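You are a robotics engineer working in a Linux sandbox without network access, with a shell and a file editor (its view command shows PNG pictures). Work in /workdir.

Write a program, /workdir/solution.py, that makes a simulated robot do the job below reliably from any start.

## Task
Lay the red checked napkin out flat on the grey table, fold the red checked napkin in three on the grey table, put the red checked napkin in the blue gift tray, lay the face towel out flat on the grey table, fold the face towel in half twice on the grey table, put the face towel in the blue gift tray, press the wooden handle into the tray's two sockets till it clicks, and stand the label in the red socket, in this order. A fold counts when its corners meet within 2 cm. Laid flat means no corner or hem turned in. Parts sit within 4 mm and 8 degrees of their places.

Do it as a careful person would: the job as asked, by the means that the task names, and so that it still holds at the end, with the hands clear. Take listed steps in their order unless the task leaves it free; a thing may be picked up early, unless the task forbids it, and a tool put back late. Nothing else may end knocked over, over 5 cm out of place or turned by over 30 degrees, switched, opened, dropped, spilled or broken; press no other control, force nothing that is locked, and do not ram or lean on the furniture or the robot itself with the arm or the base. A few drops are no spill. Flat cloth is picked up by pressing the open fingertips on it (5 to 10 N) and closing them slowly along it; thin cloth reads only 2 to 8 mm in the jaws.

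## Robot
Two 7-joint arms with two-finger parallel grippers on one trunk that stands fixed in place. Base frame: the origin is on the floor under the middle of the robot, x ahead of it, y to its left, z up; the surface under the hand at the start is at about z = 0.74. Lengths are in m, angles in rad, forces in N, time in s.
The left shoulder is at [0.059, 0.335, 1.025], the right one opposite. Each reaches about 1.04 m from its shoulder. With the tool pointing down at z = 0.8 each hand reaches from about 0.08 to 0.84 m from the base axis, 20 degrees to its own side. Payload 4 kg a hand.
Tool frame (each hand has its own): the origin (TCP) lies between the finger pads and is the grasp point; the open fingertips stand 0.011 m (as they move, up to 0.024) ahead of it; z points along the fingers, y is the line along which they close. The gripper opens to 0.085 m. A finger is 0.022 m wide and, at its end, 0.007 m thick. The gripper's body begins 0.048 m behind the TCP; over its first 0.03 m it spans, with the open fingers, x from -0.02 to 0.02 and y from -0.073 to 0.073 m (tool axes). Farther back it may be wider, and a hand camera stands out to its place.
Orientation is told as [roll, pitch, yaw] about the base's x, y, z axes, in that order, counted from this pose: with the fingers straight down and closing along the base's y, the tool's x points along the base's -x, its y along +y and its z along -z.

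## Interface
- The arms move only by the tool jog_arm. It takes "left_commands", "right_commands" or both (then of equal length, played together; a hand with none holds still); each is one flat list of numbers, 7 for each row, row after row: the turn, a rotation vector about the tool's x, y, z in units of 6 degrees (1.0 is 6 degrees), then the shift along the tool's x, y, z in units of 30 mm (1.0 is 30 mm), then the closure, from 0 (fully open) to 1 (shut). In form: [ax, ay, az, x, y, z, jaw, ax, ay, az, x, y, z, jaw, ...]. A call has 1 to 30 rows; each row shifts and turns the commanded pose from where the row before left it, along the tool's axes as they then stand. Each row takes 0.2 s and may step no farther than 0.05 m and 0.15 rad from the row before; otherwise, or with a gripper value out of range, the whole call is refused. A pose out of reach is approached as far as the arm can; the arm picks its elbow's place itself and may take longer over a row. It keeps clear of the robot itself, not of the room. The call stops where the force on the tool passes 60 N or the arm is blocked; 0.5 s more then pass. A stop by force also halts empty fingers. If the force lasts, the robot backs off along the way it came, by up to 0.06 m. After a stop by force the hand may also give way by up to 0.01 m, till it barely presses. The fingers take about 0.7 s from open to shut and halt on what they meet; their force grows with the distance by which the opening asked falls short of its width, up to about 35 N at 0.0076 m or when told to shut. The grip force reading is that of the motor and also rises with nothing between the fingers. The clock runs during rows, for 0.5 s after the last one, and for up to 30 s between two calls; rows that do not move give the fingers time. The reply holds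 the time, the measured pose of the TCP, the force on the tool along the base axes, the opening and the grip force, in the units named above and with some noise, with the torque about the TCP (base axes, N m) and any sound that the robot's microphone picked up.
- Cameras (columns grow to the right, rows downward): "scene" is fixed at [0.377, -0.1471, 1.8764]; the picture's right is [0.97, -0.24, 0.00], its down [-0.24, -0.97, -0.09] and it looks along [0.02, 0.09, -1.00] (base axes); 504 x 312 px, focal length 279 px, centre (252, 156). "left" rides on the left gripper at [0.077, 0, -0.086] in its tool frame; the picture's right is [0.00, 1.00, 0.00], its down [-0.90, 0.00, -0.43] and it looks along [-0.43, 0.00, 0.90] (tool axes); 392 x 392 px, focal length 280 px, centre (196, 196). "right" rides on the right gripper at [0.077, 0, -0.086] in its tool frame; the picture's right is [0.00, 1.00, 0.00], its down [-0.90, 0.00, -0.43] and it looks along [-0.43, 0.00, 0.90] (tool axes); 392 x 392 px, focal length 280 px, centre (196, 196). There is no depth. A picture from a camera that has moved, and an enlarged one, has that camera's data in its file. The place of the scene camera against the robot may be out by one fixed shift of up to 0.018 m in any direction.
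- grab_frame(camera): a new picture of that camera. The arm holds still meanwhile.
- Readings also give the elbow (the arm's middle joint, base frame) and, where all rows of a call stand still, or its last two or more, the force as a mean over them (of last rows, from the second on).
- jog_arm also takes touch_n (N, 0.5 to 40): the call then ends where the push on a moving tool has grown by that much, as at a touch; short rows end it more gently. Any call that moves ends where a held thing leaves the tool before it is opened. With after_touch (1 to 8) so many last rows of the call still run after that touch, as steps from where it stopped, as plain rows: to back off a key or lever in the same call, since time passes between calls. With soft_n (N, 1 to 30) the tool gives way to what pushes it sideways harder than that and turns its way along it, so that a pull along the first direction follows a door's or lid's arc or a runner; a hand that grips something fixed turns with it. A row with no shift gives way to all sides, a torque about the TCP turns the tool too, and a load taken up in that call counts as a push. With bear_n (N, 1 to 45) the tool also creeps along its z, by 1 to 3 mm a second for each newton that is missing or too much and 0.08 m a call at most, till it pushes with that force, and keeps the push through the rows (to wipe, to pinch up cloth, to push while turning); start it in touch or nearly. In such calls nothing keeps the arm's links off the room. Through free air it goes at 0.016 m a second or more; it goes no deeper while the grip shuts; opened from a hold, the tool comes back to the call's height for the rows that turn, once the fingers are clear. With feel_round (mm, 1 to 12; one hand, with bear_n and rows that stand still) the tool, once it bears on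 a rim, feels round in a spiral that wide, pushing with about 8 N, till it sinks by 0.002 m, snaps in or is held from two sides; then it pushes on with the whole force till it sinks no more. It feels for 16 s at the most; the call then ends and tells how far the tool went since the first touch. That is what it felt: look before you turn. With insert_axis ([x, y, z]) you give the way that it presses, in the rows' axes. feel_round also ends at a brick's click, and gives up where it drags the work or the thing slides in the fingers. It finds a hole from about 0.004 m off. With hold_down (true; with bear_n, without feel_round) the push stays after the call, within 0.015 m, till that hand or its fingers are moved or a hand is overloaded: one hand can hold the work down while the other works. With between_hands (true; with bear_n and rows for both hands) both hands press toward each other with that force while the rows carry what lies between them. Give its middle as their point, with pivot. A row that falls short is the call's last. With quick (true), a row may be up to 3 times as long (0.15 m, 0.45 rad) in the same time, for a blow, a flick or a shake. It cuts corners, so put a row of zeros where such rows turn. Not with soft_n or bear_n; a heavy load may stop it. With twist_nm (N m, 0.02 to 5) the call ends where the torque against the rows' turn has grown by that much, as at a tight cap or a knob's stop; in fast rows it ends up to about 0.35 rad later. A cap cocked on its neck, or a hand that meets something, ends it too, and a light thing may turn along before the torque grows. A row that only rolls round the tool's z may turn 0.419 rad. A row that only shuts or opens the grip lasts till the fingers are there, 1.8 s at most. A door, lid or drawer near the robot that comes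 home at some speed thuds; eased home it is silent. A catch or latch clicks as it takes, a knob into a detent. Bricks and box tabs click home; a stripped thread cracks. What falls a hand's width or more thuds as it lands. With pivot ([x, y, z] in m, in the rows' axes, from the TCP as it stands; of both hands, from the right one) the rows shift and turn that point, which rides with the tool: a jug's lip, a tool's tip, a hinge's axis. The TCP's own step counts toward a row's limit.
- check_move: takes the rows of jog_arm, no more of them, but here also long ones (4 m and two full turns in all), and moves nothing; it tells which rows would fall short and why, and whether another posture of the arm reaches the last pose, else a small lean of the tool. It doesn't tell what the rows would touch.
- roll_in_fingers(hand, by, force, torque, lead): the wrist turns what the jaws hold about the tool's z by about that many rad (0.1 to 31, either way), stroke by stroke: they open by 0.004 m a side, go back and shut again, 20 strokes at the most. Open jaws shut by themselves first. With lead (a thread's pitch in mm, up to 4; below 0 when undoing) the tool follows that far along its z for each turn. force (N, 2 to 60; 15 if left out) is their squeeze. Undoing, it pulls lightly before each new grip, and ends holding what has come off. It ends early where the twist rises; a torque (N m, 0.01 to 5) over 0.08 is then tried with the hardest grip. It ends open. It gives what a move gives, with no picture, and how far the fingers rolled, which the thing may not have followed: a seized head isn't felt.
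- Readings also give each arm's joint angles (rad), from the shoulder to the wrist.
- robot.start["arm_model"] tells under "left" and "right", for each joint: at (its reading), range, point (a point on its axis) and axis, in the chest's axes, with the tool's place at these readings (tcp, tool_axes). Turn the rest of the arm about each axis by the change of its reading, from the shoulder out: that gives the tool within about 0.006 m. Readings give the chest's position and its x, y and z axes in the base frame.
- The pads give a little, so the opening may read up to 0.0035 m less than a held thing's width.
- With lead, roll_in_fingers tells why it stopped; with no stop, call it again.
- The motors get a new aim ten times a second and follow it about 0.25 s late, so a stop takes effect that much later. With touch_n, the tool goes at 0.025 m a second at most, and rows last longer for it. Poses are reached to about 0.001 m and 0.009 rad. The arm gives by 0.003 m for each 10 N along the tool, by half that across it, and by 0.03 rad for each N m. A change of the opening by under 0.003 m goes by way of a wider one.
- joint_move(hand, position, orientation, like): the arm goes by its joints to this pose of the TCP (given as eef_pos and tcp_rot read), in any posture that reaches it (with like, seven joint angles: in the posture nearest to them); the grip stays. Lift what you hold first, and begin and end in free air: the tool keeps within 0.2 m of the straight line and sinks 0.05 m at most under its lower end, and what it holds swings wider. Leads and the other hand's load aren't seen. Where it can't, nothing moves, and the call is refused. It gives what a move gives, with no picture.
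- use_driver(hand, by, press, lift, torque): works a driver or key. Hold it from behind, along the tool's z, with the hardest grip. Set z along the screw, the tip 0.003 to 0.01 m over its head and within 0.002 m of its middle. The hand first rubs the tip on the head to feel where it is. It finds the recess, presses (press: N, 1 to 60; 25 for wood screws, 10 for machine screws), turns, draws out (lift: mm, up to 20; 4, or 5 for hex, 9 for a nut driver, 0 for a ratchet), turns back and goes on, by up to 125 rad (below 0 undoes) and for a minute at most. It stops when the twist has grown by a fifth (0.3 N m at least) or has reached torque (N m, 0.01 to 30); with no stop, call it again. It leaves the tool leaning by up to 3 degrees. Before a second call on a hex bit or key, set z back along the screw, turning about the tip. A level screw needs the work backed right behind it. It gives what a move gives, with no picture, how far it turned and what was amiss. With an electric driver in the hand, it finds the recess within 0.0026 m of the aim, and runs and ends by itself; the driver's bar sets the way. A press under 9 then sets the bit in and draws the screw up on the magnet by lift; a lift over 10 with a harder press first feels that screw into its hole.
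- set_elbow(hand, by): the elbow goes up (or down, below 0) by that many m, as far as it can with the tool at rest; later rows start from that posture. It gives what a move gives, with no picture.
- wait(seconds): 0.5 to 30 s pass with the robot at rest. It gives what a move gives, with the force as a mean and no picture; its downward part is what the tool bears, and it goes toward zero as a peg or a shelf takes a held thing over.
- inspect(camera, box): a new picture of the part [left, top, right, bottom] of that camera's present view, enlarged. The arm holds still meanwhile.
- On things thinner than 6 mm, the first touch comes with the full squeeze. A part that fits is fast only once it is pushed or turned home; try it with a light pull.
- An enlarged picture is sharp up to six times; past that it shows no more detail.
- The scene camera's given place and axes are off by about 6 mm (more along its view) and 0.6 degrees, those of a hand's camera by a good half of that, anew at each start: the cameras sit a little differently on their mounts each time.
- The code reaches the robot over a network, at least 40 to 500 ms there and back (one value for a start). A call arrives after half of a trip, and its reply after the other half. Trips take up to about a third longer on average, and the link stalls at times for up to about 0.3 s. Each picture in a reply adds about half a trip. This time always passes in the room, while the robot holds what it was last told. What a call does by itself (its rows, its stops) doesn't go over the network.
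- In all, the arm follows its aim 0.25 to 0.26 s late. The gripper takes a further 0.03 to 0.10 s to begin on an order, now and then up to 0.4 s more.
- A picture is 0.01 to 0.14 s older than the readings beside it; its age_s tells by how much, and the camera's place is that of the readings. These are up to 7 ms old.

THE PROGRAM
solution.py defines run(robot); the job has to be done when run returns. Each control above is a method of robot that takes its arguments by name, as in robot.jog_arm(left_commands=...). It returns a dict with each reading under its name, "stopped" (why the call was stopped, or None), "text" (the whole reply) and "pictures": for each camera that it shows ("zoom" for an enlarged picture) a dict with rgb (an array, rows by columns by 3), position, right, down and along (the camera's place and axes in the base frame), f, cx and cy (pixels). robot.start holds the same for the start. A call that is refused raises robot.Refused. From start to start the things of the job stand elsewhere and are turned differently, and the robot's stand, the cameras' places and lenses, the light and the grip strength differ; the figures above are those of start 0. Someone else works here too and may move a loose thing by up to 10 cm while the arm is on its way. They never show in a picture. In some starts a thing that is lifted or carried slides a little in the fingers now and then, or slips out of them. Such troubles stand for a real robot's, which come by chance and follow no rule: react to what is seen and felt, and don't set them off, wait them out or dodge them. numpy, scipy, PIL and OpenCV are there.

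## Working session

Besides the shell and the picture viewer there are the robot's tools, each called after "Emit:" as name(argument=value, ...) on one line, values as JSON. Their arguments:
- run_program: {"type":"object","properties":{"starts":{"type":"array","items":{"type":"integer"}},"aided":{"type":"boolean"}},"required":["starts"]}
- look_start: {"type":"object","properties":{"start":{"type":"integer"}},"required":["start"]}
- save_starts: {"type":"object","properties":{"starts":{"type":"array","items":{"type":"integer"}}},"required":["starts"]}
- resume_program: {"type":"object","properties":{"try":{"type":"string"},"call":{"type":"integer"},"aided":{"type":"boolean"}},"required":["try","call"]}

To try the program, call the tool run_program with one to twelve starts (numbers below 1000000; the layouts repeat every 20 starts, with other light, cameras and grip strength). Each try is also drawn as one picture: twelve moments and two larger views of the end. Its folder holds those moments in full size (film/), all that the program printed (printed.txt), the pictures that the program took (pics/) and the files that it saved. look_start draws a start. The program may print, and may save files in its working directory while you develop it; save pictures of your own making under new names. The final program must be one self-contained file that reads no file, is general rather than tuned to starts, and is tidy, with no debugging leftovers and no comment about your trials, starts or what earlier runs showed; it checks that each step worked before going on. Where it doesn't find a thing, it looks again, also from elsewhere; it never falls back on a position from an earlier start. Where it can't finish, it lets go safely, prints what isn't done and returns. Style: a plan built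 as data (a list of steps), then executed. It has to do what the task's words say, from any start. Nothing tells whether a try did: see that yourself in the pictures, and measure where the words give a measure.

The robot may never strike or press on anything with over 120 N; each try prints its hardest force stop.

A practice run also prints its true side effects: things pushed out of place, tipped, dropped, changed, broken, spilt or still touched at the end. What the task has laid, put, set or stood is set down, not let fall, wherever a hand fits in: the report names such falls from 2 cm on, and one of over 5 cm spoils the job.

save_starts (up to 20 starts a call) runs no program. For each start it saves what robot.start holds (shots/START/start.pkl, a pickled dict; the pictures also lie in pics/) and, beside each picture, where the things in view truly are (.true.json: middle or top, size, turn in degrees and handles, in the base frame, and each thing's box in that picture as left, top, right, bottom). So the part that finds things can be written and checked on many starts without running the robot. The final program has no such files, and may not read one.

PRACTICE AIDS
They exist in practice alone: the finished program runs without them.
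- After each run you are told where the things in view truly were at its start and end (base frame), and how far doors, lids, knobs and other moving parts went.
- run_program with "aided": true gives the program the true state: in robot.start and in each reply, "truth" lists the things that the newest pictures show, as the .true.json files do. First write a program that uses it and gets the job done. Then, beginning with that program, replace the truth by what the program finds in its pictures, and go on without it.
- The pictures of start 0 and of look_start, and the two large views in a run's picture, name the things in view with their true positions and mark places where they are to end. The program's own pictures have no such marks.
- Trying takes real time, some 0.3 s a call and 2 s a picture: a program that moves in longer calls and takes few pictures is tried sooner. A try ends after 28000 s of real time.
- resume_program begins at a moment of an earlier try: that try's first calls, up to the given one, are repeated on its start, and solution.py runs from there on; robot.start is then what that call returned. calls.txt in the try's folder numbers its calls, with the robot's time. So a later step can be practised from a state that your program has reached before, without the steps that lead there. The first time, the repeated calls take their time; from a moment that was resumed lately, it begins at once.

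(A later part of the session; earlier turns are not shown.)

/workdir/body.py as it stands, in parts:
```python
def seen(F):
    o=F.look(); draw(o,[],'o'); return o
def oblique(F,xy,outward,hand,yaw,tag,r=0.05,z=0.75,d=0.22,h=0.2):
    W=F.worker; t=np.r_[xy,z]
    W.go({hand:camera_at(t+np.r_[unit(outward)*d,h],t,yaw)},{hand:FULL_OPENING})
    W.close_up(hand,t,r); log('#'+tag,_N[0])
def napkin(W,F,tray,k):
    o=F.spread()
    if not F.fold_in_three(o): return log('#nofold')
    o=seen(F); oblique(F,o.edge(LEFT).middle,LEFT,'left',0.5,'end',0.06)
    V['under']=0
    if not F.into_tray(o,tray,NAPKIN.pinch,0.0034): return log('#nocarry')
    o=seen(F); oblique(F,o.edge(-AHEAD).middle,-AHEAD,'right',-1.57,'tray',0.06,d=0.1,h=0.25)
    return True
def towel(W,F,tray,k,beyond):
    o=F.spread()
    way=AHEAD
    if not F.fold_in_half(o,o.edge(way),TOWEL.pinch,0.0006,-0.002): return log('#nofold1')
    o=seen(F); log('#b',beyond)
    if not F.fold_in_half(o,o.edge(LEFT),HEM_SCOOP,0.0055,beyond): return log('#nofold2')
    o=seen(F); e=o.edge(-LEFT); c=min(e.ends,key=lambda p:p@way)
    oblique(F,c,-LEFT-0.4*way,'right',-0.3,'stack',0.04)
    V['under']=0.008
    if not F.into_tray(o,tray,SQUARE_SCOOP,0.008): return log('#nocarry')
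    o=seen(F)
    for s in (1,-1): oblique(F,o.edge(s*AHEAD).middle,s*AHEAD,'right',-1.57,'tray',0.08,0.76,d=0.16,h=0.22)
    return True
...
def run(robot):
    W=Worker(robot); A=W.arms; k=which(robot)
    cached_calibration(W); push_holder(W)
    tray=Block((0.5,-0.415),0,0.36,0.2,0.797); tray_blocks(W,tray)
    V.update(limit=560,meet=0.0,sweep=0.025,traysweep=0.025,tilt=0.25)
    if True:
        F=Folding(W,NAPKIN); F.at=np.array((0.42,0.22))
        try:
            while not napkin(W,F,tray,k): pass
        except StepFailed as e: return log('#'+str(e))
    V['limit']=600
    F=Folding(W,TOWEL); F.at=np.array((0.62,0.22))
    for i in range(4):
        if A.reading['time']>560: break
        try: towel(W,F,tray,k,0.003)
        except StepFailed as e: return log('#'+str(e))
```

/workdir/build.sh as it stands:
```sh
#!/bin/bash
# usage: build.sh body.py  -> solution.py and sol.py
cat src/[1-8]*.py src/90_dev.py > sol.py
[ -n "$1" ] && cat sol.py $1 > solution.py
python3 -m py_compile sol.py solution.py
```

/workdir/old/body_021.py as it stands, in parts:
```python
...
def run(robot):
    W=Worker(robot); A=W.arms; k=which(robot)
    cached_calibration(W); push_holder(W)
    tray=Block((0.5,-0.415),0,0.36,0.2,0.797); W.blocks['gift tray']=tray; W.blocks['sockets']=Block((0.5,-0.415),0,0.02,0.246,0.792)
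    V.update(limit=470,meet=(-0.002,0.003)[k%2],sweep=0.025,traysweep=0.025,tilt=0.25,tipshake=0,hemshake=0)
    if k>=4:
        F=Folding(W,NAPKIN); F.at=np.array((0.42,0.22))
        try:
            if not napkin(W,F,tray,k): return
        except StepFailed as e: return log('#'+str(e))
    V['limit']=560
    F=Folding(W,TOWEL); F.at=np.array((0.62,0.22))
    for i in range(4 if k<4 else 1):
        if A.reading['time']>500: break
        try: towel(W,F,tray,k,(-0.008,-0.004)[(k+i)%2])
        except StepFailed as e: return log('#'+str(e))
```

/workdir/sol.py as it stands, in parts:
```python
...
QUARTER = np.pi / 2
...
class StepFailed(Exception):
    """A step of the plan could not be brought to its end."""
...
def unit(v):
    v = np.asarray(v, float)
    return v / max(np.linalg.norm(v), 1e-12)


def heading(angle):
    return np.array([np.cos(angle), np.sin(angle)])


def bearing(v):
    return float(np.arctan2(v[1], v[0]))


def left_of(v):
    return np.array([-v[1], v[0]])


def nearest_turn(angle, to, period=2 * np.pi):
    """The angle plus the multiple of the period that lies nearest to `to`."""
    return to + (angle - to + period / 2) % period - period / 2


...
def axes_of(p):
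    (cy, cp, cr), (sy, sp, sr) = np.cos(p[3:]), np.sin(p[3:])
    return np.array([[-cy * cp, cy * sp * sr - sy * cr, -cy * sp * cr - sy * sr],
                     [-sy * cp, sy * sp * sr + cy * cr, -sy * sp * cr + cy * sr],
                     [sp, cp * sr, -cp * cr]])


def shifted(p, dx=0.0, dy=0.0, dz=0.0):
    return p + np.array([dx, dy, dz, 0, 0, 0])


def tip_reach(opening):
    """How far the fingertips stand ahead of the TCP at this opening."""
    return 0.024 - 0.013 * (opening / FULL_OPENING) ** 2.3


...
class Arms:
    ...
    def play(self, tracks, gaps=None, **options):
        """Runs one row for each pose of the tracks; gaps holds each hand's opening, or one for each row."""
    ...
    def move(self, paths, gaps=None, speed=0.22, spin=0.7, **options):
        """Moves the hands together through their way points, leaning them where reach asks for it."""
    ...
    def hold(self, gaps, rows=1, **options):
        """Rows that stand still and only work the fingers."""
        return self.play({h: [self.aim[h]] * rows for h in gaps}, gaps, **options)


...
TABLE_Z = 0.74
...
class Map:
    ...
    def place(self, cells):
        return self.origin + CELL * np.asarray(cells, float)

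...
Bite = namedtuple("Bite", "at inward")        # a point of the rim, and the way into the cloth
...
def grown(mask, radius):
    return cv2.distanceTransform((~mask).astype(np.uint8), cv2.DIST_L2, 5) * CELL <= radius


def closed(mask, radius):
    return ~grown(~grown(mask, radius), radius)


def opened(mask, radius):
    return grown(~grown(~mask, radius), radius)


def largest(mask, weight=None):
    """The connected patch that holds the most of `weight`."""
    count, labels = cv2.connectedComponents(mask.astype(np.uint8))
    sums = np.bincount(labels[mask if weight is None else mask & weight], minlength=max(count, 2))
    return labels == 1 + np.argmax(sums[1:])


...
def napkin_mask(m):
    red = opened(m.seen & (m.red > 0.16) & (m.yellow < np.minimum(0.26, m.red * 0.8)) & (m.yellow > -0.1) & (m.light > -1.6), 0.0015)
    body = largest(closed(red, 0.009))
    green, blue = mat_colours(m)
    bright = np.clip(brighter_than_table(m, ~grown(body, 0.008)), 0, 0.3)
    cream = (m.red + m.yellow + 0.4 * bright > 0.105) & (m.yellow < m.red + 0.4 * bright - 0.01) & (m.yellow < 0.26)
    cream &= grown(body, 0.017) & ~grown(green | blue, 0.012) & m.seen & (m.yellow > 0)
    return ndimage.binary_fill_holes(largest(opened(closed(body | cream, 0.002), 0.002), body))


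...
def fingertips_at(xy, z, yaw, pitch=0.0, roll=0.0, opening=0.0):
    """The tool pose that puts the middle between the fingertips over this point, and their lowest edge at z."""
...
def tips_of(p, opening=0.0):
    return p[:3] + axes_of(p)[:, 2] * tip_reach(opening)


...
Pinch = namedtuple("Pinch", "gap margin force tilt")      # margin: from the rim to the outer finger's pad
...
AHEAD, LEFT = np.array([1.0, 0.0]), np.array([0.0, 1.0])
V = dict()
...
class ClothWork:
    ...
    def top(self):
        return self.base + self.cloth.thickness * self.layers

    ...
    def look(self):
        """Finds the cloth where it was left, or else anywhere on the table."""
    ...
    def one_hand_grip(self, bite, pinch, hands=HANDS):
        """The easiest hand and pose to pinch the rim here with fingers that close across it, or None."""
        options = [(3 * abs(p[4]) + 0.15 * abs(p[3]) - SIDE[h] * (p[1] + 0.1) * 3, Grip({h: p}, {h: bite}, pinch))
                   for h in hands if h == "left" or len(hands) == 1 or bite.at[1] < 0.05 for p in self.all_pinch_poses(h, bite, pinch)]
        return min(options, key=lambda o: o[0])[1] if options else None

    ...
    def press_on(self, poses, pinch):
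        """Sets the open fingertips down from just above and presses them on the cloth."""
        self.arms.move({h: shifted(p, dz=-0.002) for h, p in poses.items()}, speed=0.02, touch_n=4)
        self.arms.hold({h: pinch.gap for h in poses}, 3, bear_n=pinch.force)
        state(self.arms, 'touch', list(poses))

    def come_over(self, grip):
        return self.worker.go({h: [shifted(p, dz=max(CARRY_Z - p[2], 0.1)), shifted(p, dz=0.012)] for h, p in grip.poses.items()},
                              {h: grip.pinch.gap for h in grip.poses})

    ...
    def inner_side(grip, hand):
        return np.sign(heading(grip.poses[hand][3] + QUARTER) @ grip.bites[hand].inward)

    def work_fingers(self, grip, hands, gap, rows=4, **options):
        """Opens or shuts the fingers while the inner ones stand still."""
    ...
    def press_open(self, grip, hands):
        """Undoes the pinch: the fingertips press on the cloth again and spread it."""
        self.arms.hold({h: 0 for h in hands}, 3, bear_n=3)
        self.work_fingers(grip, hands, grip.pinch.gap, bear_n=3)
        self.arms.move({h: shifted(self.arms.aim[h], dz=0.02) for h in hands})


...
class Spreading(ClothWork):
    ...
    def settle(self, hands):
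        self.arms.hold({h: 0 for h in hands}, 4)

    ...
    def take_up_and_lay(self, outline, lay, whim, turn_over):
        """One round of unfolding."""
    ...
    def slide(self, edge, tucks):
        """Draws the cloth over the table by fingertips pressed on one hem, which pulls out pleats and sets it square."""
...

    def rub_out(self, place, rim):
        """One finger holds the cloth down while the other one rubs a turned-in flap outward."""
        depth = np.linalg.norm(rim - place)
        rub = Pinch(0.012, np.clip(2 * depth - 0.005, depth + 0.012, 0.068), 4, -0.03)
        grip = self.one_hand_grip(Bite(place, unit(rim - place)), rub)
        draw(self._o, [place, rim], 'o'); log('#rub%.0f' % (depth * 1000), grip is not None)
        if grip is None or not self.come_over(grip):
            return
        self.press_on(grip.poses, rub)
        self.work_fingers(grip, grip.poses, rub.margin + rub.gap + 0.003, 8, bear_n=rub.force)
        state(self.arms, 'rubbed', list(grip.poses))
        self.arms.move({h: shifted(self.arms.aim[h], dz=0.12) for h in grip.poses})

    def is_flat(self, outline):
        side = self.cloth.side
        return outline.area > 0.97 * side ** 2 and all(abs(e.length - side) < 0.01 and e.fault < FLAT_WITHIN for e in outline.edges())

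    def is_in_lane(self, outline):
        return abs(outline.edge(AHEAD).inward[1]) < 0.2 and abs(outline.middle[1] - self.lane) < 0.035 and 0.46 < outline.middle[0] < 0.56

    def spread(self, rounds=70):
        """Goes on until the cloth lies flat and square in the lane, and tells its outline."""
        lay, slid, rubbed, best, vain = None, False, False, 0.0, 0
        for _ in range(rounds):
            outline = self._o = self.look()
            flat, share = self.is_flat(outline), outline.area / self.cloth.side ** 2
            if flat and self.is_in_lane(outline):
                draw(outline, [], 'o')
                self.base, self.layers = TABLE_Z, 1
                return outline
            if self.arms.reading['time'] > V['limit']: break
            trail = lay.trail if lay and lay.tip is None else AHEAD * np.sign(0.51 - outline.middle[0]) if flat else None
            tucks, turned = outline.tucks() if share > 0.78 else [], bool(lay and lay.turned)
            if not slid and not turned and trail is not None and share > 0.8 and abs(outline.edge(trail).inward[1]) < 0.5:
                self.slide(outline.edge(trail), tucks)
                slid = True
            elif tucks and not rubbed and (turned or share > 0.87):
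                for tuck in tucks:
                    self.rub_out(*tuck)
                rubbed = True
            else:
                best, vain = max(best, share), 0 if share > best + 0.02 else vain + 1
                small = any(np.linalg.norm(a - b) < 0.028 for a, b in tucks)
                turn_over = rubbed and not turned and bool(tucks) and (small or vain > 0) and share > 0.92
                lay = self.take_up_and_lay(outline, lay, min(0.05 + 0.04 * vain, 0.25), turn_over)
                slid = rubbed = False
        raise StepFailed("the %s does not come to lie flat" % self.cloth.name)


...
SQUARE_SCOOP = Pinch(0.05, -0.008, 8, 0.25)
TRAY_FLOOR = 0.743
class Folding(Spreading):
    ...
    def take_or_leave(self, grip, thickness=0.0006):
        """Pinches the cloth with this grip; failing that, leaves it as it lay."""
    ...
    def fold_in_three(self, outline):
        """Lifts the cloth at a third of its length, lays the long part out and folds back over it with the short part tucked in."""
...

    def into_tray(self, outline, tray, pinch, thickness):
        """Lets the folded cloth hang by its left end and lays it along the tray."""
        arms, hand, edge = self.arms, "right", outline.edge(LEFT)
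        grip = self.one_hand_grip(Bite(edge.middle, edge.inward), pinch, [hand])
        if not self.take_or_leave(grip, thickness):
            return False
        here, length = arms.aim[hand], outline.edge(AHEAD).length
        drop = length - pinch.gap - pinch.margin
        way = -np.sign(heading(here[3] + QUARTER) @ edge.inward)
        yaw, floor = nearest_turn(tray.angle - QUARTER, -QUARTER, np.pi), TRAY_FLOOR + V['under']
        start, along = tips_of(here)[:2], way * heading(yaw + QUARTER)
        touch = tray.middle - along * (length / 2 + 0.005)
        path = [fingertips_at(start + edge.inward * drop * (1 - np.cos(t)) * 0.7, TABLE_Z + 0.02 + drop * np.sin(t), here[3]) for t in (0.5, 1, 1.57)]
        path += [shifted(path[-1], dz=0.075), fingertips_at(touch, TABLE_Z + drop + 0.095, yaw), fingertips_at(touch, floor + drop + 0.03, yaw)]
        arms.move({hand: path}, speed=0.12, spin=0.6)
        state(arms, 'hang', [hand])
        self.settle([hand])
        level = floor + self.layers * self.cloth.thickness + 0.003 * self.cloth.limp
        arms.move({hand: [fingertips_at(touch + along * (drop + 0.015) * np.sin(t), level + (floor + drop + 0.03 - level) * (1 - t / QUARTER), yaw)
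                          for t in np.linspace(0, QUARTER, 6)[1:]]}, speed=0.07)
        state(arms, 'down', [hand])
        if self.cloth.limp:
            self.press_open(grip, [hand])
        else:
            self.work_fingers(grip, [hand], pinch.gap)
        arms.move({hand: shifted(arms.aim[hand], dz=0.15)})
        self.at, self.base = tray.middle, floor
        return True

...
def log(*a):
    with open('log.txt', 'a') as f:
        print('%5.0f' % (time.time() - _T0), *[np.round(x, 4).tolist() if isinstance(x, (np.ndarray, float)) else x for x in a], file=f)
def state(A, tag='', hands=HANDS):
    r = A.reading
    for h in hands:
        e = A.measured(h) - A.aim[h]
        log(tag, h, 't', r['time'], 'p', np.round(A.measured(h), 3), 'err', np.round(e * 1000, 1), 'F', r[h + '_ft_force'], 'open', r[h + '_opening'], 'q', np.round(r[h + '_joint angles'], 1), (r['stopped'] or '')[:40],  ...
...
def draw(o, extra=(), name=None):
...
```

View /workdir/tmp/m.png

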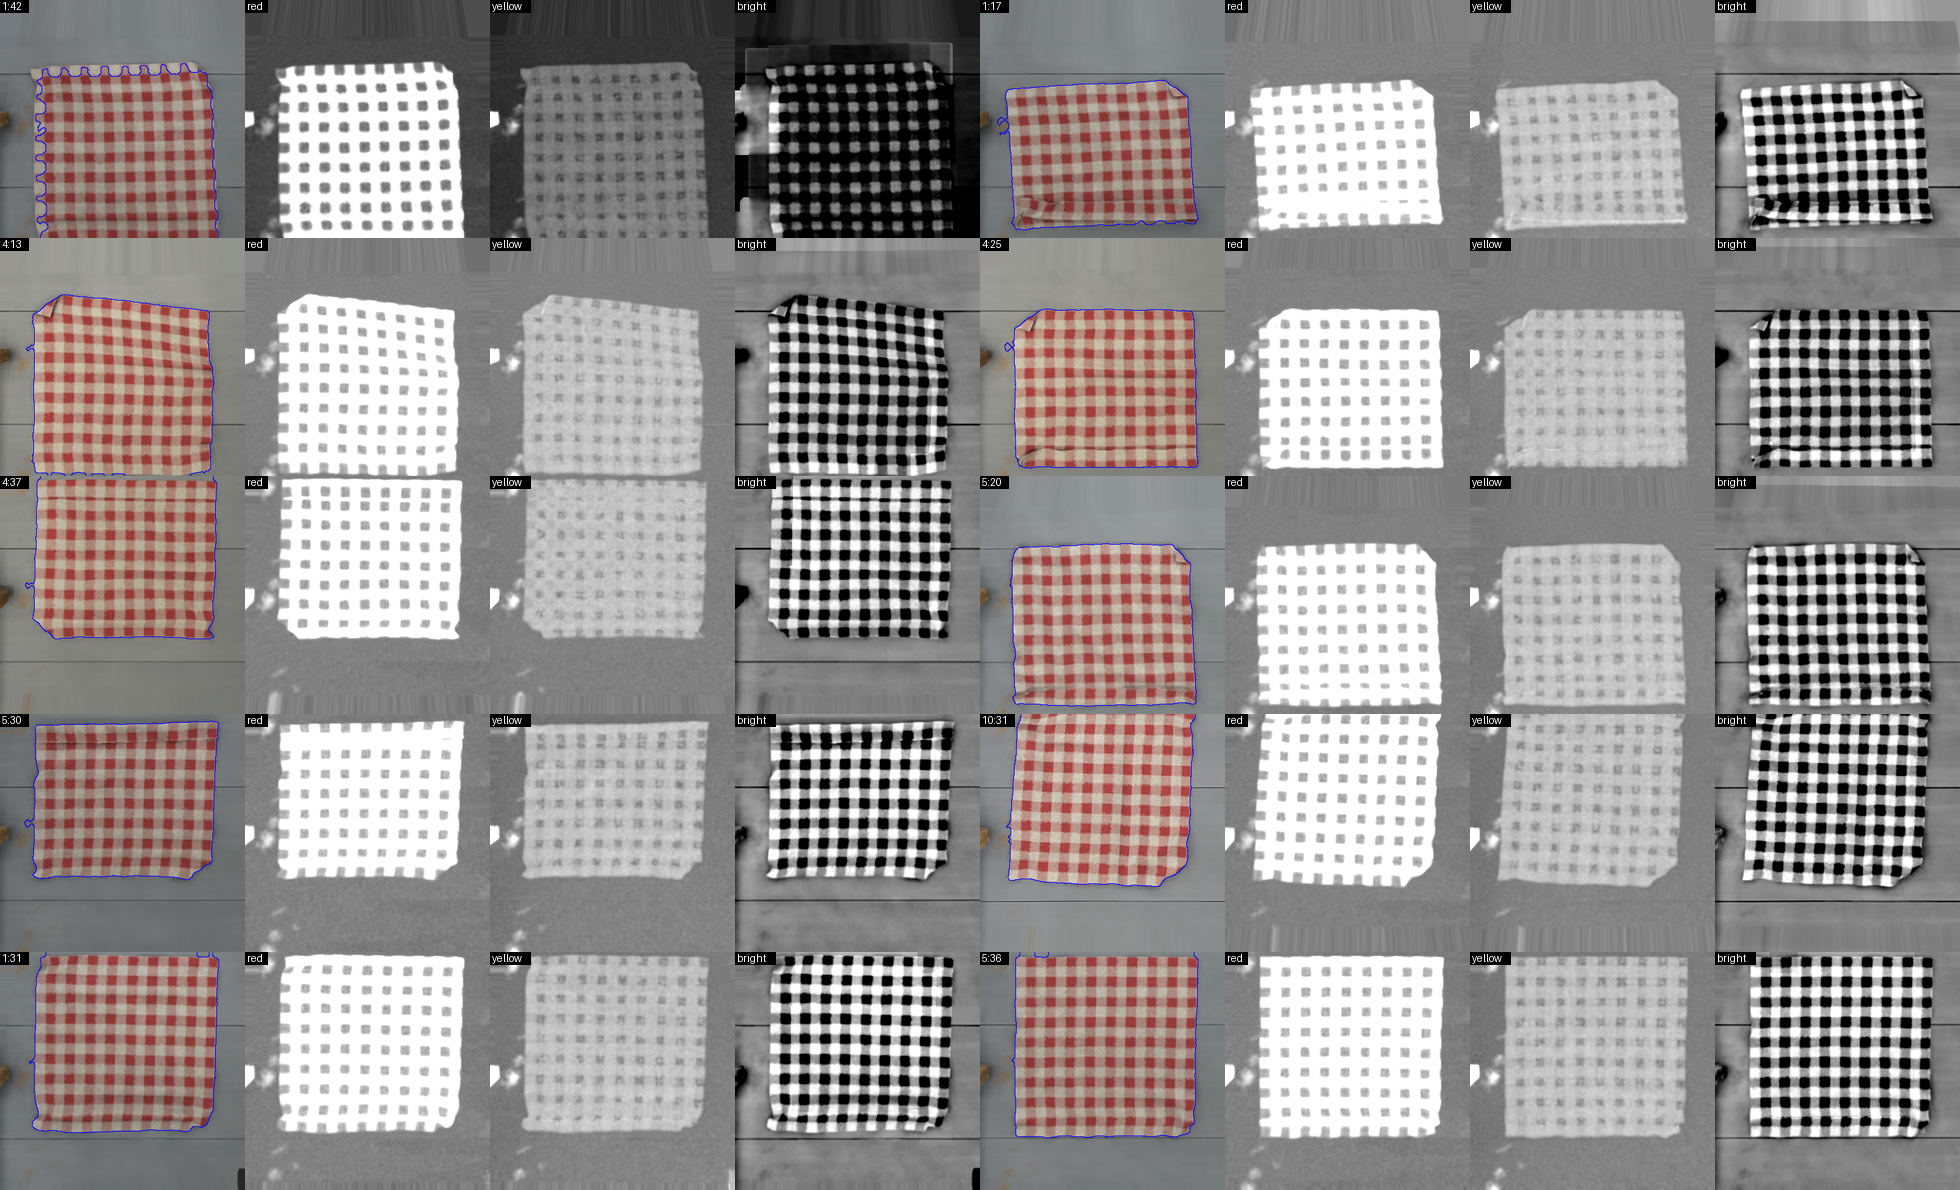

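```bash
cd /workdir && cat > ed.py <<'EOF'
def sub(f, a, b, n=1):
    s=open(f).read(); assert a in s, (f,a[:60]); open(f,'w').write(s.replace(a,b,n))
def between(f, a, b, new):
    s=open(f).read(); i=s.index(a); j=s.index(b,i) if b else len(s); open(f,'w').write(s[:i]+new+s[j:])
EOF
cp -r src old/src_024; cp body.py old/body_024.py; python3 - <<'EOF'
from ed import *
sub('src/30_outline.py','''    return ndimage.binary_fill_holes(largest(opened(closed(body | cream, 0.002), 0.002), body))''',
'''    cloth = ndimage.binary_fill_holes(largest(opened(closed(body | cream, 0.002), 0.002), body))
    return largest(cloth & grown(opened(cloth, 0.0055) | body, 0.002), body)''')
f='src/52_spread.py'
between(f,'    def rub_out(self, place, rim):','    def is_flat(','''    def turn_out(self, place, rim):
        """One finger holds the cloth down while the other one catches a turned-in flap, lifts it over and presses it out."""
        hinge, inward = np.clip(np.linalg.norm(rim - place) + 0.003, 0.014, 0.036), unit(rim - place)
        travel = 2 * hinge + 0.007
        pinch = Pinch(np.clip(0.083 - travel, 0.004, 0.024), travel + 0.005, 4, 0)
        grip = self.one_hand_grip(Bite(place, inward), pinch)
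        draw(self._o, [place, rim], 'o'); log('#rub%.0f' % (np.linalg.norm(rim - place) * 1000), grip is not None)
        if grip is None or not self.come_over(grip):
            return
        self.press_on(grip.poses, pinch)
        (hand, p), = grip.poses.items()
        gone = np.linspace(0, travel, int(travel / 0.0036) + 1)[1:]
        rise = np.interp(gone, [0.006, 0.5 * hinge + 0.005, hinge + 0.005, 1.5 * hinge + 0.005, travel], np.array([0, 0.009, 0.013, 0.01, -0.001]) * V['rise'])
        rolls = -self.inner_side(grip, hand) * np.arcsin(rise / (pinch.gap + gone + 0.007))
        held, offset = place + inward * (pinch.margin + pinch.gap), self.arms.aim[hand] - p
        track = [fingertips_at(held - inward * gap / 2 * np.cos(roll), self.top(), p[3], p[4], roll, gap) + offset
                 for gap, roll in zip(pinch.gap + gone, rolls)]
        self.arms.play({hand: track + track[-1:] * 4}, {hand: np.r_[pinch.gap + gone, [pinch.gap + travel] * 4]}, bear_n=pinch.force)
        state(self.arms, 'rubbed', [hand])
        self.arms.move({hand: shifted(self.arms.aim[hand], dz=0.12)})

''')
between(f,'        lay, slid, rubbed, best, vain = None','        raise StepFailed("the %s does not come','''        lay, slid, tried, best, vain = None, False, [], 0.0, 0
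        for _ in range(rounds):
            outline = self._o = self.look()
            flat, share = self.is_flat(outline), outline.area / self.cloth.side ** 2
            if self.arms.reading['time'] > V['lenient'] and share > 0.96 and slid: flat = True
            if flat and self.is_in_lane(outline):
                draw(outline, [], 'o')
                self.base, self.layers = TABLE_Z, 1
                return outline
            if self.arms.reading['time'] > V['limit']: break
            trail = lay.trail if lay and lay.tip is None else AHEAD * np.sign(0.51 - outline.middle[0]) if flat else None
            tucks, turned = outline.tucks() if share > 0.78 else [], bool(lay and lay.turned)
            fresh = [(a, b) for a, b in tucks if len(tried) < 5 and not any(
                np.linalg.norm(a - c) < 0.025 and abs(np.linalg.norm(b - a) - np.linalg.norm(d - c)) < 0.004 for c, d in tried)]
            if not slid and not turned and trail is not None and share > 0.8 and abs(outline.edge(trail).inward[1]) < 0.5:
                self.slide(outline.edge(trail), tucks)
                slid = True
            elif fresh and (turned or share > 0.87):
                for tuck in fresh:
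                    self.turn_out(*tuck)
                tried += fresh
            else:
                best, vain = max(best, share), 0 if share > best + 0.02 else vain + 1
                small = any(np.linalg.norm(a - b) < 0.028 for a, b in tucks)
                turn_over = bool(tried and tucks) and not turned and (small or vain > 0) and share > 0.92
                lay = self.take_up_and_lay(outline, lay, min(0.05 + 0.04 * vain, 0.25), turn_over)
                slid, tried = False, []
''')
f='src/54_fold.py'
between(f,'    def into_tray(',None,'''    def smooth(self, outline, places):
        """Sets the fingertips on the middle of the strip and spreads them out to its two creases, place by place."""
        arms, hand, near, far = self.arms, "right", outline.edge(-AHEAD), outline.edge(AHEAD)
        pinch, width = Pinch(0.008, -0.004, 5, 0), min(np.linalg.norm(near.middle - far.middle) - 0.012, 0.08)
        for k, along in enumerate(places):
            grip = self.one_hand_grip(Bite((near.middle + far.middle) / 2 + along * near.way, near.inward), pinch, [hand])
            if grip is None:
                continue
            p = grip.poses[hand]
            if k == 0:
                self.come_over(grip)
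            arms.move({hand: [np.r_[arms.aim[hand][:2], p[2] + 0.028, arms.aim[hand][3:]], shifted(p, dz=0.028), shifted(p, dz=0.004)]}, {hand: pinch.gap}, speed=0.08)
            self.press_on(grip.poses, pinch)
            arms.hold({hand: np.r_[np.linspace(pinch.gap, width, 8)[1:], [width] * 3]}, 10, bear_n=pinch.force)
            arms.move({hand: shifted(arms.aim[hand], dz=0.025)})
        arms.move({hand: shifted(arms.aim[hand], dz=0.1)})

    def carry_to(self, outline, end, goal, angle, floor, pinch, thickness):
        """Lets the folded cloth hang by one end and lays it along a line through the goal."""
        arms, hand, edge = self.arms, "right", outline.edge(end)
        grip = self.one_hand_grip(Bite(edge.middle, edge.inward), pinch, [hand])
        if not self.take_or_leave(grip, thickness):
            return False
        here, length = arms.aim[hand], outline.edge(left_of(end)).length
        drop = length - pinch.gap - pinch.margin
        way = -np.sign(heading(here[3] + QUARTER) @ edge.inward)
        yaw = nearest_turn(angle - QUARTER, -0.9, np.pi)
        start, along = tips_of(here)[:2], way * heading(yaw + QUARTER)
        touch = goal - along * (length / 2 + 0.005)
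        path = [fingertips_at(start + edge.inward * drop * (1 - np.cos(t)) * 0.7, TABLE_Z + 0.02 + drop * np.sin(t), here[3]) for t in (0.5, 1, 1.57)]
        path += [shifted(path[-1], dz=0.075), fingertips_at(touch, TABLE_Z + drop + 0.095, yaw), fingertips_at(touch, floor + drop + 0.03, yaw)]
        arms.move({hand: path}, speed=0.12, spin=0.6)
        state(arms, 'hang', [hand])
        self.settle([hand])
        level = floor + self.layers * self.cloth.thickness + 0.003 * self.cloth.limp
        arms.move({hand: [fingertips_at(touch + along * (drop + 0.015) * np.sin(t), level + (floor + drop + 0.03 - level) * (1 - t / QUARTER), yaw)
                          for t in np.linspace(0, QUARTER, 6)[1:]]}, speed=0.07)
        state(arms, 'down', [hand])
        if self.cloth.limp:
            self.press_open(grip._replace(bites={hand: Bite(None, -along)}), [hand])
        else:
            self.work_fingers(grip, [hand], pinch.gap)
        arms.move({hand: shifted(arms.aim[hand], dz=0.15)})
        self.at, self.base = goal, floor
        return True
''')
sub(f,"self.press_open(grip._replace(bites={hand: Bite(None, -along)}), [hand])","self.press_open(grip, [hand])")
between('body.py','def napkin(','def towel(','''def ends(F,o,which=(1,-1)):
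    for s in which: oblique(F,o.edge(s*LEFT).middle,s*LEFT,'left' if s>0 else 'right',0.5*s,'end',0.06,d=0.22 if s>0 else 0.17,h=0.2)
def napkin(W,F,tray,k):
    o=F.spread()
    if not F.fold_in_three(o): return log('#nofold')
    o=seen(F); ends(F,o,[1])
    if k%4:
        F.smooth(o,np.linspace(-0.117,0.117,5)); log('#smooth'); o=seen(F); ends(F,o,[1])
    scoop=[Pinch(0.05,-0.006,8,0.13),Pinch(0.037,-0.006,8,0.17),Pinch(0.028,-0.006,8,0.22)][k%3]
    for s in (1,-1):
        log('#scoop',scoop.gap)
        if not F.carry_to(o,s*LEFT,np.array([0.52,-0.115]),QUARTER,TABLE_Z,scoop,0.0026): log('#nocarry')
        o=seen(F); ends(F,o,[s])
    if not F.carry_to(o,LEFT,tray.middle,tray.angle,TRAY_FLOOR,scoop,0.0026): return log('#nocarry')
    o=seen(F); oblique(F,o.edge(AHEAD).middle,AHEAD,'right',-1.57,'tray',0.06,d=0.1,h=0.25)
    return True
''')
sub('body.py',"V['under']=0.008\n    if not F.into_tray(o,tray,SQUARE_SCOOP,0.008)","if not F.carry_to(o,LEFT,tray.middle,tray.angle,TRAY_FLOOR+0.008,SQUARE_SCOOP,0.008)")
sub('body.py',"V.update(limit=560,","V.update(limit=480,lenient=370,rise=1.0,")
sub('body.py',"V['limit']=600","V.update(limit=560,lenient=1e9)")
sub('body.py',"if A.reading['time']>560: break","if A.reading['time']>500: break")
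EOF
./build.sh body.py && FLAT=1 python3 mock.py 3 runs/017_start11/v018.pkl; grep -E "#|Error|Trace" /tmp/mock/log.txt | cut -c1-200 | tr '\n' ' '
timeout 100 python3 mock.py 3 runs/024_start4/v025.pkl runs/024_start4/v025.pkl runs/024_start4/v031.pkl runs/024_start4/v031.pkl runs/024_start5/v026.pkl runs/024_start5/v026.pkl; grep -E "choice|#|Error|Trace|rubbed" /tmp/mock/log.txt | head -12 | cut -c1-200
python3 - <<'EOF'
from sol import *
# geometry check of the scrape: print fingertip places
class A: pass
inward=np.array([0.707,0.707]); place=np.array([0.4,-0.2]); hinge=0.022; travel=2*hinge+0.007; gap0=0.024; margin=travel+0.005
for yaw in (bearing(inward)+QUARTER,bearing(inward)-QUARTER):
    side=np.sign(heading(yaw+QUARTER)@inward)
    gone=np.linspace(0,travel,6)[1:]; rise=np.interp(gone,[0.006,0.5*hinge+0.005,hinge+0.005,1.5*hinge+0.005,travel],[0,0.009,0.013,0.01,-0.001])
    for g,r in zip(gap0+gone,rise):
        roll=-side*np.arcsin(r/(g+0.007)); held=place+inward*(margin+gap0)
        p=fingertips_at(held-inward*g/2*np.cos(roll),0.742,yaw,0,roll,g); ax=axes_of(p); t=p[:3]+ax[:,2]*tip_reach(g)
        fs=sorted([((t+s*ax[:,1]*(g/2+0.0035))) for s in (1,-1)],key=lambda q:(q[:2]-place)@inward)
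        print(np.round(roll,2),[(round((q[:2]-place)@inward*1e3,1),round(q[2]*1e3-742,1)) for q in fs])
EOF
```

```text
    1 # hems [-0.0414, -0.0416]     2 #end 8     2 #smooth     3 #end 11     3 #scoop 0.05     3 #end 14     3 #scoop 0.05     4 #end 17     5 #tray 21     6 #the face towel is nowhere to be seen     1 #rub15 True
    1 rubbed right t 0.0 p [0.454, -0.226, 0.757, -0.726, 0.0, 0.014] err [0.1, 0.0, 0.1, 0.0, 0.0, 0.0] F [0.6, 0.0, 0.2] open 0.0668 q [-0.0, 0.4, -0.7, 1.5, 0.2, 1.4, 2.5]  
    2 choice 1.22 [[0.681, -0.242], [0.682, -0.011]] True 0.8571 0.05
    2 #flip
    3 #rub22 True
    3 rubbed right t 0.0 p [0.472, -0.228, 0.753, -0.847, -0.0, 0.011] err [0.1, 0.0, 0.1, 0.0, 0.0, 0.0] F [0.6, 0.0, 0.2] open 0.081 q [-0.0, 0.4, -0.7, 1.5, 0.2, 1.4, 2.5]  
    4 #rub15 True
    4 rubbed right t 0.0 p [0.454, -0.225, 0.757, -0.716, -0.0, 0.013] err [0.1, 0.0, 0.1, 0.0, 0.0, 0.0] F [0.6, 0.0, 0.2] open 0.0671 q [-0.0, 0.4, -0.7, 1.5, 0.2, 1.4, 2.5]  
    4 choice 1.2836 [[0.681, -0.242], [0.681, -0.009]] True 0.8706 0.09
    6 #slide
    6 #rub15 True
    6 rubbed right t 0.0 p [0.454, -0.225, 0.757, -0.714, 0.0, 0.013] err [0.1, 0.0, 0.1, 0.0, 0.0, 0.0] F [0.6, 0.0, 0.2] open 0.0672 q [-0.0, 0.4, -0.7, 1.5, 0.2, 1.4, 2.5]  
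0.09 [(np.float64(42.4), np.float64(3.9)), (np.float64(83.5), np.float64(0.1))]
0.21 [(np.float64(33.1), np.float64(10.9)), (np.float64(83.4), np.float64(0.3))]
0.2 [(np.float64(23.0), np.float64(12.3)), (np.float64(83.4), np.float64(0.3))]
0.11 [(np.float64(12.1), np.float64(7.8)), (np.float64(83.5), np.float64(0.2))]
-0.01 [(np.float64(1.5), np.float64(0.0)), (np.float64(83.5), np.float64(1.0))]
-0.09 [(np.float64(42.4), np.float64(3.9)), (np.float64(83.5), np.float64(0.1))]
-0.21 [(np.float64(33.1), np.float64(10.9)), (np.float64(83.4), np.float64(0.3))]
-0.2 [(np.float64(23.0), np.float64(12.3)), (np.float64(83.4), np.float64(0.3))]
-0.11 [(np.float64(12.1), np.float64(7.8)), (np.float64(83.5), np.float64(0.2))]
0.01 [(np.float64(1.5), np.float64(0.0)), (np.float64(83.5), np.float64(1.0))]
```

```bash
cd /workdir && python3 - <<'EOF'
from ed import *
sub('src/52_spread.py',"np.interp(gone, [0.006, 0.5 * hinge + 0.005, hinge + 0.005, 1.5 * hinge + 0.005, travel], np.array([0, 0.009, 0.013, 0.01, -0.001]) * V['rise'])",
"np.interp(gone, [0.011, 0.5 * hinge + 0.009, hinge + 0.006, 1.5 * hinge + 0.005, travel], [0, 0.4, 0.6, 0.45, -0.04]) * min(hinge, 0.022)")
import numpy as np
for hinge in np.arange(0.014,0.0361,0.001):
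    travel=2*hinge+0.007; g0=np.clip(0.083-travel,0.004,0.024); gone=np.linspace(0,travel,int(travel/0.0036)+1)
    r=np.arcsin(np.interp(gone,[0.011, 0.5 * hinge + 0.009, hinge + 0.006, 1.5 * hinge + 0.005, travel], [0, 0.4, 0.6, 0.45, -0.04]) * min(hinge, 0.022)/(g0+gone+0.007))
    assert np.abs(np.diff(r)).max()<0.14,hinge
EOF
./build.sh body.py && timeout 100 python3 mock.py 3 runs/024_start4/v025.pkl runs/024_start4/v025.pkl runs/024_start4/v031.pkl runs/024_start4/v031.pkl; grep -E "Error|Trace" /tmp/mock/log.txt
```

```text
(no output)
```

Emit:
run_program(starts=[0,1,2,3,4,5,6,7,8,9,10,11], aided=true)

```text
start 0: the program ran to its end; ended at 634 s after 350 calls; force stops 0; side effects: none; picture: runs/025_start0/film.png
truly, at the start (base frame, m): red checked napkin middle [0.412, 0.218, 0.767]; grey table top [0.605, -0.1, 0.74], turned -90.0 degrees; blue gift tray top [0.5, -0.415, 0.743], turned -90.0 degrees; face towel middle [0.636, 0.221, 0.76]; label middle [0.584, 0.062, 0.79], turned -76.0 degrees; tray handle middle [0.62, -0.093, 0.819], turned -76.0 degrees; woven table mat middle [0.394, 0.215, 0.741], turned -89.0 degrees; woven table mat middle [0.631, 0.247, 0.741], turned -86.0 degrees; trimmings holder middle [0.617, -0.069, 0.752], turned -76.0 degrees; gift tray middle [0.492, -0.415, 0.769], turned -90.0 degrees
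truly, at the end (base frame, m): red checked napkin middle [0.494, -0.441, 0.748]; grey table top [0.605, -0.1, 0.74], turned -90.0 degrees; blue gift tray top [0.501, -0.415, 0.743], turned -90.0 degrees; face towel middle [0.524, -0.422, 0.76]; label middle [0.765, 0.041, 0.79], turned -89.0 degrees; tray handle middle [0.762, -0.117, 0.818], turned -90.0 degrees; gift tray middle [0.493, -0.415, 0.769], turned -90.0 degrees; woven table mat middle [0.394, 0.215, 0.741], turned -89.0 degrees; woven table mat middle [0.627, 0.252, 0.741], turned -85.0 degrees

start 1: the program ran to its end; ended at 564 s after 335 calls; force stops 0; side effects: none; picture: runs/025_start1/film.png
truly, at the start (base frame, m): red checked napkin middle [0.41, 0.22, 0.767]; grey table top [0.605, -0.1, 0.74], turned -90.0 degrees; blue gift tray top [0.5, -0.415, 0.743], turned -90.0 degrees; face towel middle [0.636, 0.224, 0.761]; label middle [0.631, 0.026, 0.79], turned -80.0 degrees; tray handle middle [0.655, -0.131, 0.819], turned -80.0 degrees; woven table mat middle [0.403, 0.22, 0.741], turned -96.0 degrees; woven table mat middle [0.625, 0.217, 0.741], turned -93.0 degrees; gift tray middle [0.492, -0.415, 0.769], turned -90.0 degrees; trimmings holder middle [0.654, -0.107, 0.752], turned -80.0 degrees
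truly, at the end (base frame, m): red checked napkin middle [0.52, -0.436, 0.747]; grey table top [0.605, -0.1, 0.74], turned -90.0 degrees; blue gift tray top [0.507, -0.415, 0.743], turned -90.0 degrees; face towel middle [0.469, -0.114, 0.744]; label middle [0.764, 0.026, 0.79], turned -90.0 degrees; tray handle middle [0.762, -0.132, 0.818], turned -90.0 degrees; woven table mat middle [0.403, 0.22, 0.741], turned -96.0 degrees; woven table mat middle [0.625, 0.218, 0.741], turned -93.0 degrees; gift tray middle [0.499, -0.415, 0.769], turned -90.0 degrees

start 2: the program ran to its end; ended at 634 s after 350 calls; force stops 0; side effects: none; picture: runs/025_start2/film.png
truly, at the start (base frame, m): red checked napkin middle [0.416, 0.217, 0.766]; grey table top [0.605, -0.1, 0.74], turned -90.0 degrees; blue gift tray top [0.5, -0.415, 0.743], turned -90.0 degrees; face towel middle [0.637, 0.221, 0.759]; label middle [0.664, 0.01, 0.79], turned -66.0 degrees; tray handle middle [0.725, -0.136, 0.819], turned -66.0 degrees; gift tray middle [0.492, -0.415, 0.769], turned -90.0 degrees; woven table mat middle [0.387, 0.156, 0.741], turned -88.0 degrees; trimmings holder middle [0.719, -0.113, 0.752], turned -66.0 degrees; woven table mat middle [0.649, 0.163, 0.741], turned -98.0 degrees
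truly, at the end (base frame, m): red checked napkin middle [0.495, -0.141, 0.746]; grey table top [0.605, -0.1, 0.74], turned -90.0 degrees; blue gift tray top [0.5, -0.418, 0.743], turned -90.0 degrees; face towel middle [0.637, 0.221, 0.759]; label middle [0.754, 0.032, 0.79], turned -82.0 degrees; tray handle middle [0.771, -0.125, 0.818], turned -83.0 degrees; woven table mat middle [0.387, 0.156, 0.741], turned -88.0 degrees

start 3: the program ran to its end; ended at 550 s after 292 calls; force stops 0; side effects: none; picture: runs/025_start3/film.png
truly, at the start (base frame, m): red checked napkin middle [0.412, 0.22, 0.768]; grey table top [0.605, -0.1, 0.74], turned -90.0 degrees; blue gift tray top [0.5, -0.415, 0.743], turned -90.0 degrees; face towel middle [0.638, 0.22, 0.76]; label middle [0.722, 0.054, 0.79], turned -98.0 degrees; tray handle middle [0.698, -0.103, 0.819], turned -98.0 degrees; woven table mat middle [0.624, 0.253, 0.741], turned -88.0 degrees; woven table mat middle [0.396, 0.236, 0.741], turned -95.0 degrees; trimmings holder middle [0.704, -0.079, 0.752], turned -98.0 degrees; gift tray middle [0.492, -0.415, 0.769], turned -90.0 degrees
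truly, at the end (base frame, m): red checked napkin middle [0.493, -0.418, 0.749]; grey table top [0.605, -0.1, 0.74], turned -90.0 degrees; blue gift tray top [0.502, -0.417, 0.743], turned -90.0 degrees; face towel middle [0.638, 0.22, 0.76]; label middle [0.767, 0.04, 0.79], turned -90.0 degrees; tray handle middle [0.763, -0.117, 0.818], turned -90.0 degrees; gift tray middle [0.494, -0.417, 0.769], turned -90.0 degrees; woven table mat middle [0.396, 0.236, 0.741], turned -95.0 degrees; trimmings holder middle [0.769, -0.093, 0.752], turned -90.0 degrees; woven table mat middle [0.624, 0.253, 0.741], turned -88.0 degrees

start 4: the program ran to its end; ended at 501 s after 267 calls; force stops 0; side effects: none; picture: runs/025_start4/film.png
truly, at the start (base frame, m): red checked napkin middle [0.412, 0.219, 0.768]; grey table top [0.605, -0.1, 0.74], turned -90.0 degrees; blue gift tray top [0.5, -0.415, 0.743], turned -90.0 degrees; face towel middle [0.636, 0.223, 0.76]; label middle [0.588, 0.031, 0.79], turned -76.0 degrees; tray handle middle [0.623, -0.124, 0.819], turned -76.0 degrees; trimmings holder middle [0.62, -0.1, 0.752], turned -76.0 degrees; gift tray middle [0.492, -0.415, 0.769], turned -90.0 degrees; woven table mat middle [0.398, 0.238, 0.741], turned -82.0 degrees; woven table mat middle [0.648, 0.201, 0.741], turned -81.0 degrees
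truly, at the end (base frame, m): red checked napkin middle [0.6, -0.117, 0.745]; grey table top [0.605, -0.1, 0.74], turned -90.0 degrees; blue gift tray top [0.5, -0.415, 0.743], turned -90.0 degrees; face towel middle [0.636, 0.223, 0.76]; label middle [0.765, 0.031, 0.79], turned -90.0 degrees; tray handle middle [0.762, -0.126, 0.818], turned -90.0 degrees; woven table mat middle [0.398, 0.238, 0.741], turned -82.0 degrees; gift tray middle [0.492, -0.415, 0.769], turned -90.0 degrees

start 5: the program ran to its end; ended at 552 s after 291 calls; force stops 0; side effects: none; picture: runs/025_start5/film.png
truly, at the start (base frame, m): red checked napkin middle [0.413, 0.225, 0.768]; grey table top [0.605, -0.1, 0.74], turned -90.0 degrees; blue gift tray top [0.5, -0.415, 0.743], turned -90.0 degrees; face towel middle [0.636, 0.222, 0.76]; label middle [0.663, 0.043, 0.79], turned -114.0 degrees; tray handle middle [0.597, -0.102, 0.819], turned -114.0 degrees; trimmings holder middle [0.609, -0.081, 0.752], turned -114.0 degrees; gift tray middle [0.492, -0.415, 0.769], turned -90.0 degrees; woven table mat middle [0.383, 0.155, 0.741], turned -89.0 degrees; woven table mat middle [0.595, 0.257, 0.741], turned -91.0 degrees
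truly, at the end (base frame, m): red checked napkin middle [0.424, -0.111, 0.746]; grey table top [0.605, -0.1, 0.74], turned -90.0 degrees; blue gift tray top [0.5, -0.415, 0.743], turned -90.0 degrees; face towel middle [0.636, 0.222, 0.76]; label middle [0.767, 0.021, 0.79], turned -90.0 degrees; tray handle middle [0.763, -0.137, 0.818], turned -90.0 degrees; woven table mat middle [0.595, 0.257, 0.741], turned -91.0 degrees; woven table mat middle [0.381, 0.151, 0.741], turned -90.0 degrees

start 6: the program ran to its end; ended at 613 s after 316 calls; force stops 0; side effects: none; picture: runs/025_start6/film.png
truly, at the start (base frame, m): red checked napkin middle [0.411, 0.219, 0.767]; grey table top [0.605, -0.1, 0.74], turned -90.0 degrees; blue gift tray top [0.5, -0.415, 0.743], turned -90.0 degrees; face towel middle [0.637, 0.22, 0.759]; label middle [0.555, 0.065, 0.79], turned -82.0 degrees; tray handle middle [0.575, -0.092, 0.819], turned -82.0 degrees; woven table mat middle [0.396, 0.118, 0.741], turned -82.0 degrees; trimmings holder middle [0.575, -0.068, 0.752], turned -82.0 degrees; gift tray middle [0.492, -0.415, 0.769], turned -90.0 degrees; woven table mat middle [0.654, 0.216, 0.741], turned -93.0 degrees
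truly, at the end (base frame, m): red checked napkin middle [0.502, -0.402, 0.75]; grey table top [0.605, -0.1, 0.74], turned -90.0 degrees; blue gift tray top [0.5, -0.415, 0.743], turned -90.0 degrees; face towel middle [0.637, 0.22, 0.759]; tray handle middle [0.763, -0.128, 0.818], turned -90.0 degrees; gift tray middle [0.492, -0.415, 0.769], turned -90.0 degrees; trimmings holder middle [0.768, -0.104, 0.752], turned -90.0 degrees; woven table mat middle [0.396, 0.118, 0.741], turned -82.0 degrees

start 7: the program ran to its end; ended at 457 s after 218 calls; force stops 0; side effects: none; picture: runs/025_start7/film.png
truly, at the start (base frame, m): red checked napkin middle [0.401, 0.225, 0.764]; grey table top [0.605, -0.1, 0.74], turned -90.0 degrees; blue gift tray top [0.5, -0.415, 0.743], turned -90.0 degrees; face towel middle [0.636, 0.224, 0.762]; label middle [0.648, 0.065, 0.79], turned -92.0 degrees; tray handle middle [0.638, -0.094, 0.819], turned -92.0 degrees; trimmings holder middle [0.642, -0.07, 0.752], turned -92.0 degrees; woven table mat middle [0.387, 0.127, 0.741], turned -90.0 degrees; gift tray middle [0.492, -0.415, 0.769], turned -90.0 degrees; woven table mat middle [0.651, 0.221, 0.741], turned -98.0 degrees
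truly, at the end (base frame, m): red checked napkin middle [0.503, -0.12, 0.753]; grey table top [0.605, -0.1, 0.74], turned -90.0 degrees; blue gift tray top [0.5, -0.415, 0.743], turned -90.0 degrees; face towel middle [0.636, 0.224, 0.762]; tray handle middle [0.763, -0.126, 0.818], turned -90.0 degrees; gift tray middle [0.492, -0.415, 0.769], turned -90.0 degrees; trimmings holder middle [0.769, -0.102, 0.752], turned -90.0 degrees; woven table mat middle [0.387, 0.127, 0.741], turned -90.0 degrees; woven table mat middle [0.651, 0.221, 0.741], turned -98.0 degrees
CRASH Refused: row 1 steps farther than a row can; nothing moved

start 8: the program ran to its end; ended at 605 s after 328 calls; force stops 0; side effects: none; picture: runs/025_start8/film.png
truly, at the start (base frame, m): red checked napkin middle [0.41, 0.219, 0.767]; grey table top [0.605, -0.1, 0.74], turned -90.0 degrees; blue gift tray top [0.5, -0.415, 0.743], turned -90.0 degrees; face towel middle [0.633, 0.223, 0.759]; label middle [0.602, 0.057, 0.79], turned -70.0 degrees; tray handle middle [0.654, -0.093, 0.819], turned -70.0 degrees; woven table mat middle [0.401, 0.2, 0.741], turned -88.0 degrees; gift tray middle [0.492, -0.415, 0.769], turned -90.0 degrees; woven table mat middle [0.661, 0.234, 0.741], turned -92.0 degrees; trimmings holder middle [0.649, -0.069, 0.752], turned -70.0 degrees
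truly, at the end (base frame, m): red checked napkin middle [0.499, -0.142, 0.747]; grey table top [0.605, -0.1, 0.74], turned -90.0 degrees; blue gift tray top [0.5, -0.415, 0.743], turned -90.0 degrees; face towel middle [0.633, 0.223, 0.759]; label middle [0.765, 0.048, 0.79], turned -89.0 degrees; tray handle middle [0.762, -0.11, 0.818], turned -90.0 degrees; woven table mat middle [0.401, 0.2, 0.741], turned -88.0 degrees; woven table mat middle [0.661, 0.234, 0.741], turned -92.0 degrees; gift tray middle [0.492, -0.415, 0.769], turned -90.0 degrees

start 9: the program ran to its end; ended at 621 s after 310 calls; force stops 0; side effects: none; picture: runs/025_start9/film.png
truly, at the start (base frame, m): red checked napkin middle [0.409, 0.225, 0.765]; grey table top [0.605, -0.1, 0.74], turned -90.0 degrees; blue gift tray top [0.5, -0.415, 0.743], turned -90.0 degrees; face towel middle [0.636, 0.224, 0.762]; label middle [0.52, 0.059, 0.79], turned -75.0 degrees; tray handle middle [0.559, -0.095, 0.819], turned -75.0 degrees; woven table mat middle [0.403, 0.247, 0.741], turned -97.0 degrees; woven table mat middle [0.633, 0.237, 0.741], turned -92.0 degrees; trimmings holder middle [0.556, -0.071, 0.752], turned -75.0 degrees; gift tray middle [0.492, -0.415, 0.769], turned -90.0 degrees; woven caddy middle [0.84, 0.39, 0.795], turned -86.0 degrees
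truly, at the end (base frame, m): red checked napkin middle [0.509, -0.398, 0.748]; grey table top [0.605, -0.1, 0.74], turned -90.0 degrees; blue gift tray top [0.5, -0.415, 0.743], turned -90.0 degrees; face towel middle [0.636, 0.224, 0.762]; label middle [0.764, 0.036, 0.79], turned -89.0 degrees; tray handle middle [0.763, -0.122, 0.818], turned -90.0 degrees; gift tray middle [0.492, -0.415, 0.769], turned -90.0 degrees; woven table mat middle [0.403, 0.248, 0.741], turned -97.0 degrees; trimmings holder middle [0.768, -0.098, 0.752], turned -90.0 degrees; woven table mat middle [0.633, 0.237, 0.741], turned -92.0 degrees

start 10: the program ran to its end; ended at 496 s after 293 calls; force stops 0; side effects: none; picture: runs/025_start10/film.png
truly, at the start (base frame, m): red checked napkin middle [0.405, 0.227, 0.764]; grey table top [0.605, -0.1, 0.74], turned -90.0 degrees; blue gift tray top [0.5, -0.415, 0.743], turned -90.0 degrees; face towel middle [0.636, 0.223, 0.759]; label middle [0.565, 0.017, 0.79], turned -86.0 degrees; tray handle middle [0.572, -0.142, 0.819], turned -86.0 degrees; woven table mat middle [0.389, 0.226, 0.741], turned -94.0 degrees; trimmings holder middle [0.573, -0.117, 0.752], turned -86.0 degrees; woven table mat middle [0.643, 0.23, 0.741], turned -81.0 degrees; gift tray middle [0.492, -0.415, 0.769], turned -90.0 degrees
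truly, at the end (base frame, m): red checked napkin middle [0.507, -0.119, 0.749]; grey table top [0.605, -0.1, 0.74], turned -90.0 degrees; blue gift tray top [0.5, -0.415, 0.743], turned -90.0 degrees; face towel middle [0.636, 0.223, 0.759]; label middle [0.767, 0.024, 0.79], turned -90.0 degrees; tray handle middle [0.763, -0.134, 0.818], turned -90.0 degrees; woven table mat middle [0.389, 0.226, 0.741], turned -94.0 degrees; woven table mat middle [0.643, 0.23, 0.741], turned -81.0 degrees

start 11: the program ran to its end; ended at 546 s after 314 calls; force stops 0; side effects: none; picture: runs/025_start11/film.png
truly, at the start (base frame, m): red checked napkin middle [0.412, 0.22, 0.769]; grey table top [0.605, -0.1, 0.74], turned -90.0 degrees; blue gift tray top [0.5, -0.415, 0.743], turned -90.0 degrees; face towel middle [0.636, 0.224, 0.762]; label middle [0.628, 0.027, 0.79], turned -95.0 degrees; tray handle middle [0.611, -0.131, 0.819], turned -95.0 degrees; woven table mat middle [0.393, 0.189, 0.741], turned -97.0 degrees; gift tray middle [0.492, -0.415, 0.769], turned -90.0 degrees; woven table mat middle [0.618, 0.228, 0.741], turned -86.0 degrees; trimmings holder middle [0.616, -0.107, 0.752], turned -95.0 degrees
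truly, at the end (base frame, m): red checked napkin middle [0.448, -0.167, 0.745]; grey table top [0.605, -0.1, 0.74], turned -90.0 degrees; blue gift tray top [0.5, -0.415, 0.743], turned -90.0 degrees; face towel middle [0.636, 0.224, 0.762]; label middle [0.767, 0.023, 0.79], turned -90.0 degrees; tray handle middle [0.763, -0.135, 0.818], turned -90.0 degrees; woven table mat middle [0.394, 0.189, 0.741], turned -97.0 degrees; woven table mat middle [0.618, 0.228, 0.741], turned -86.0 degrees; gift tray middle [0.492, -0.415, 0.769], turned -90.0 degrees
```

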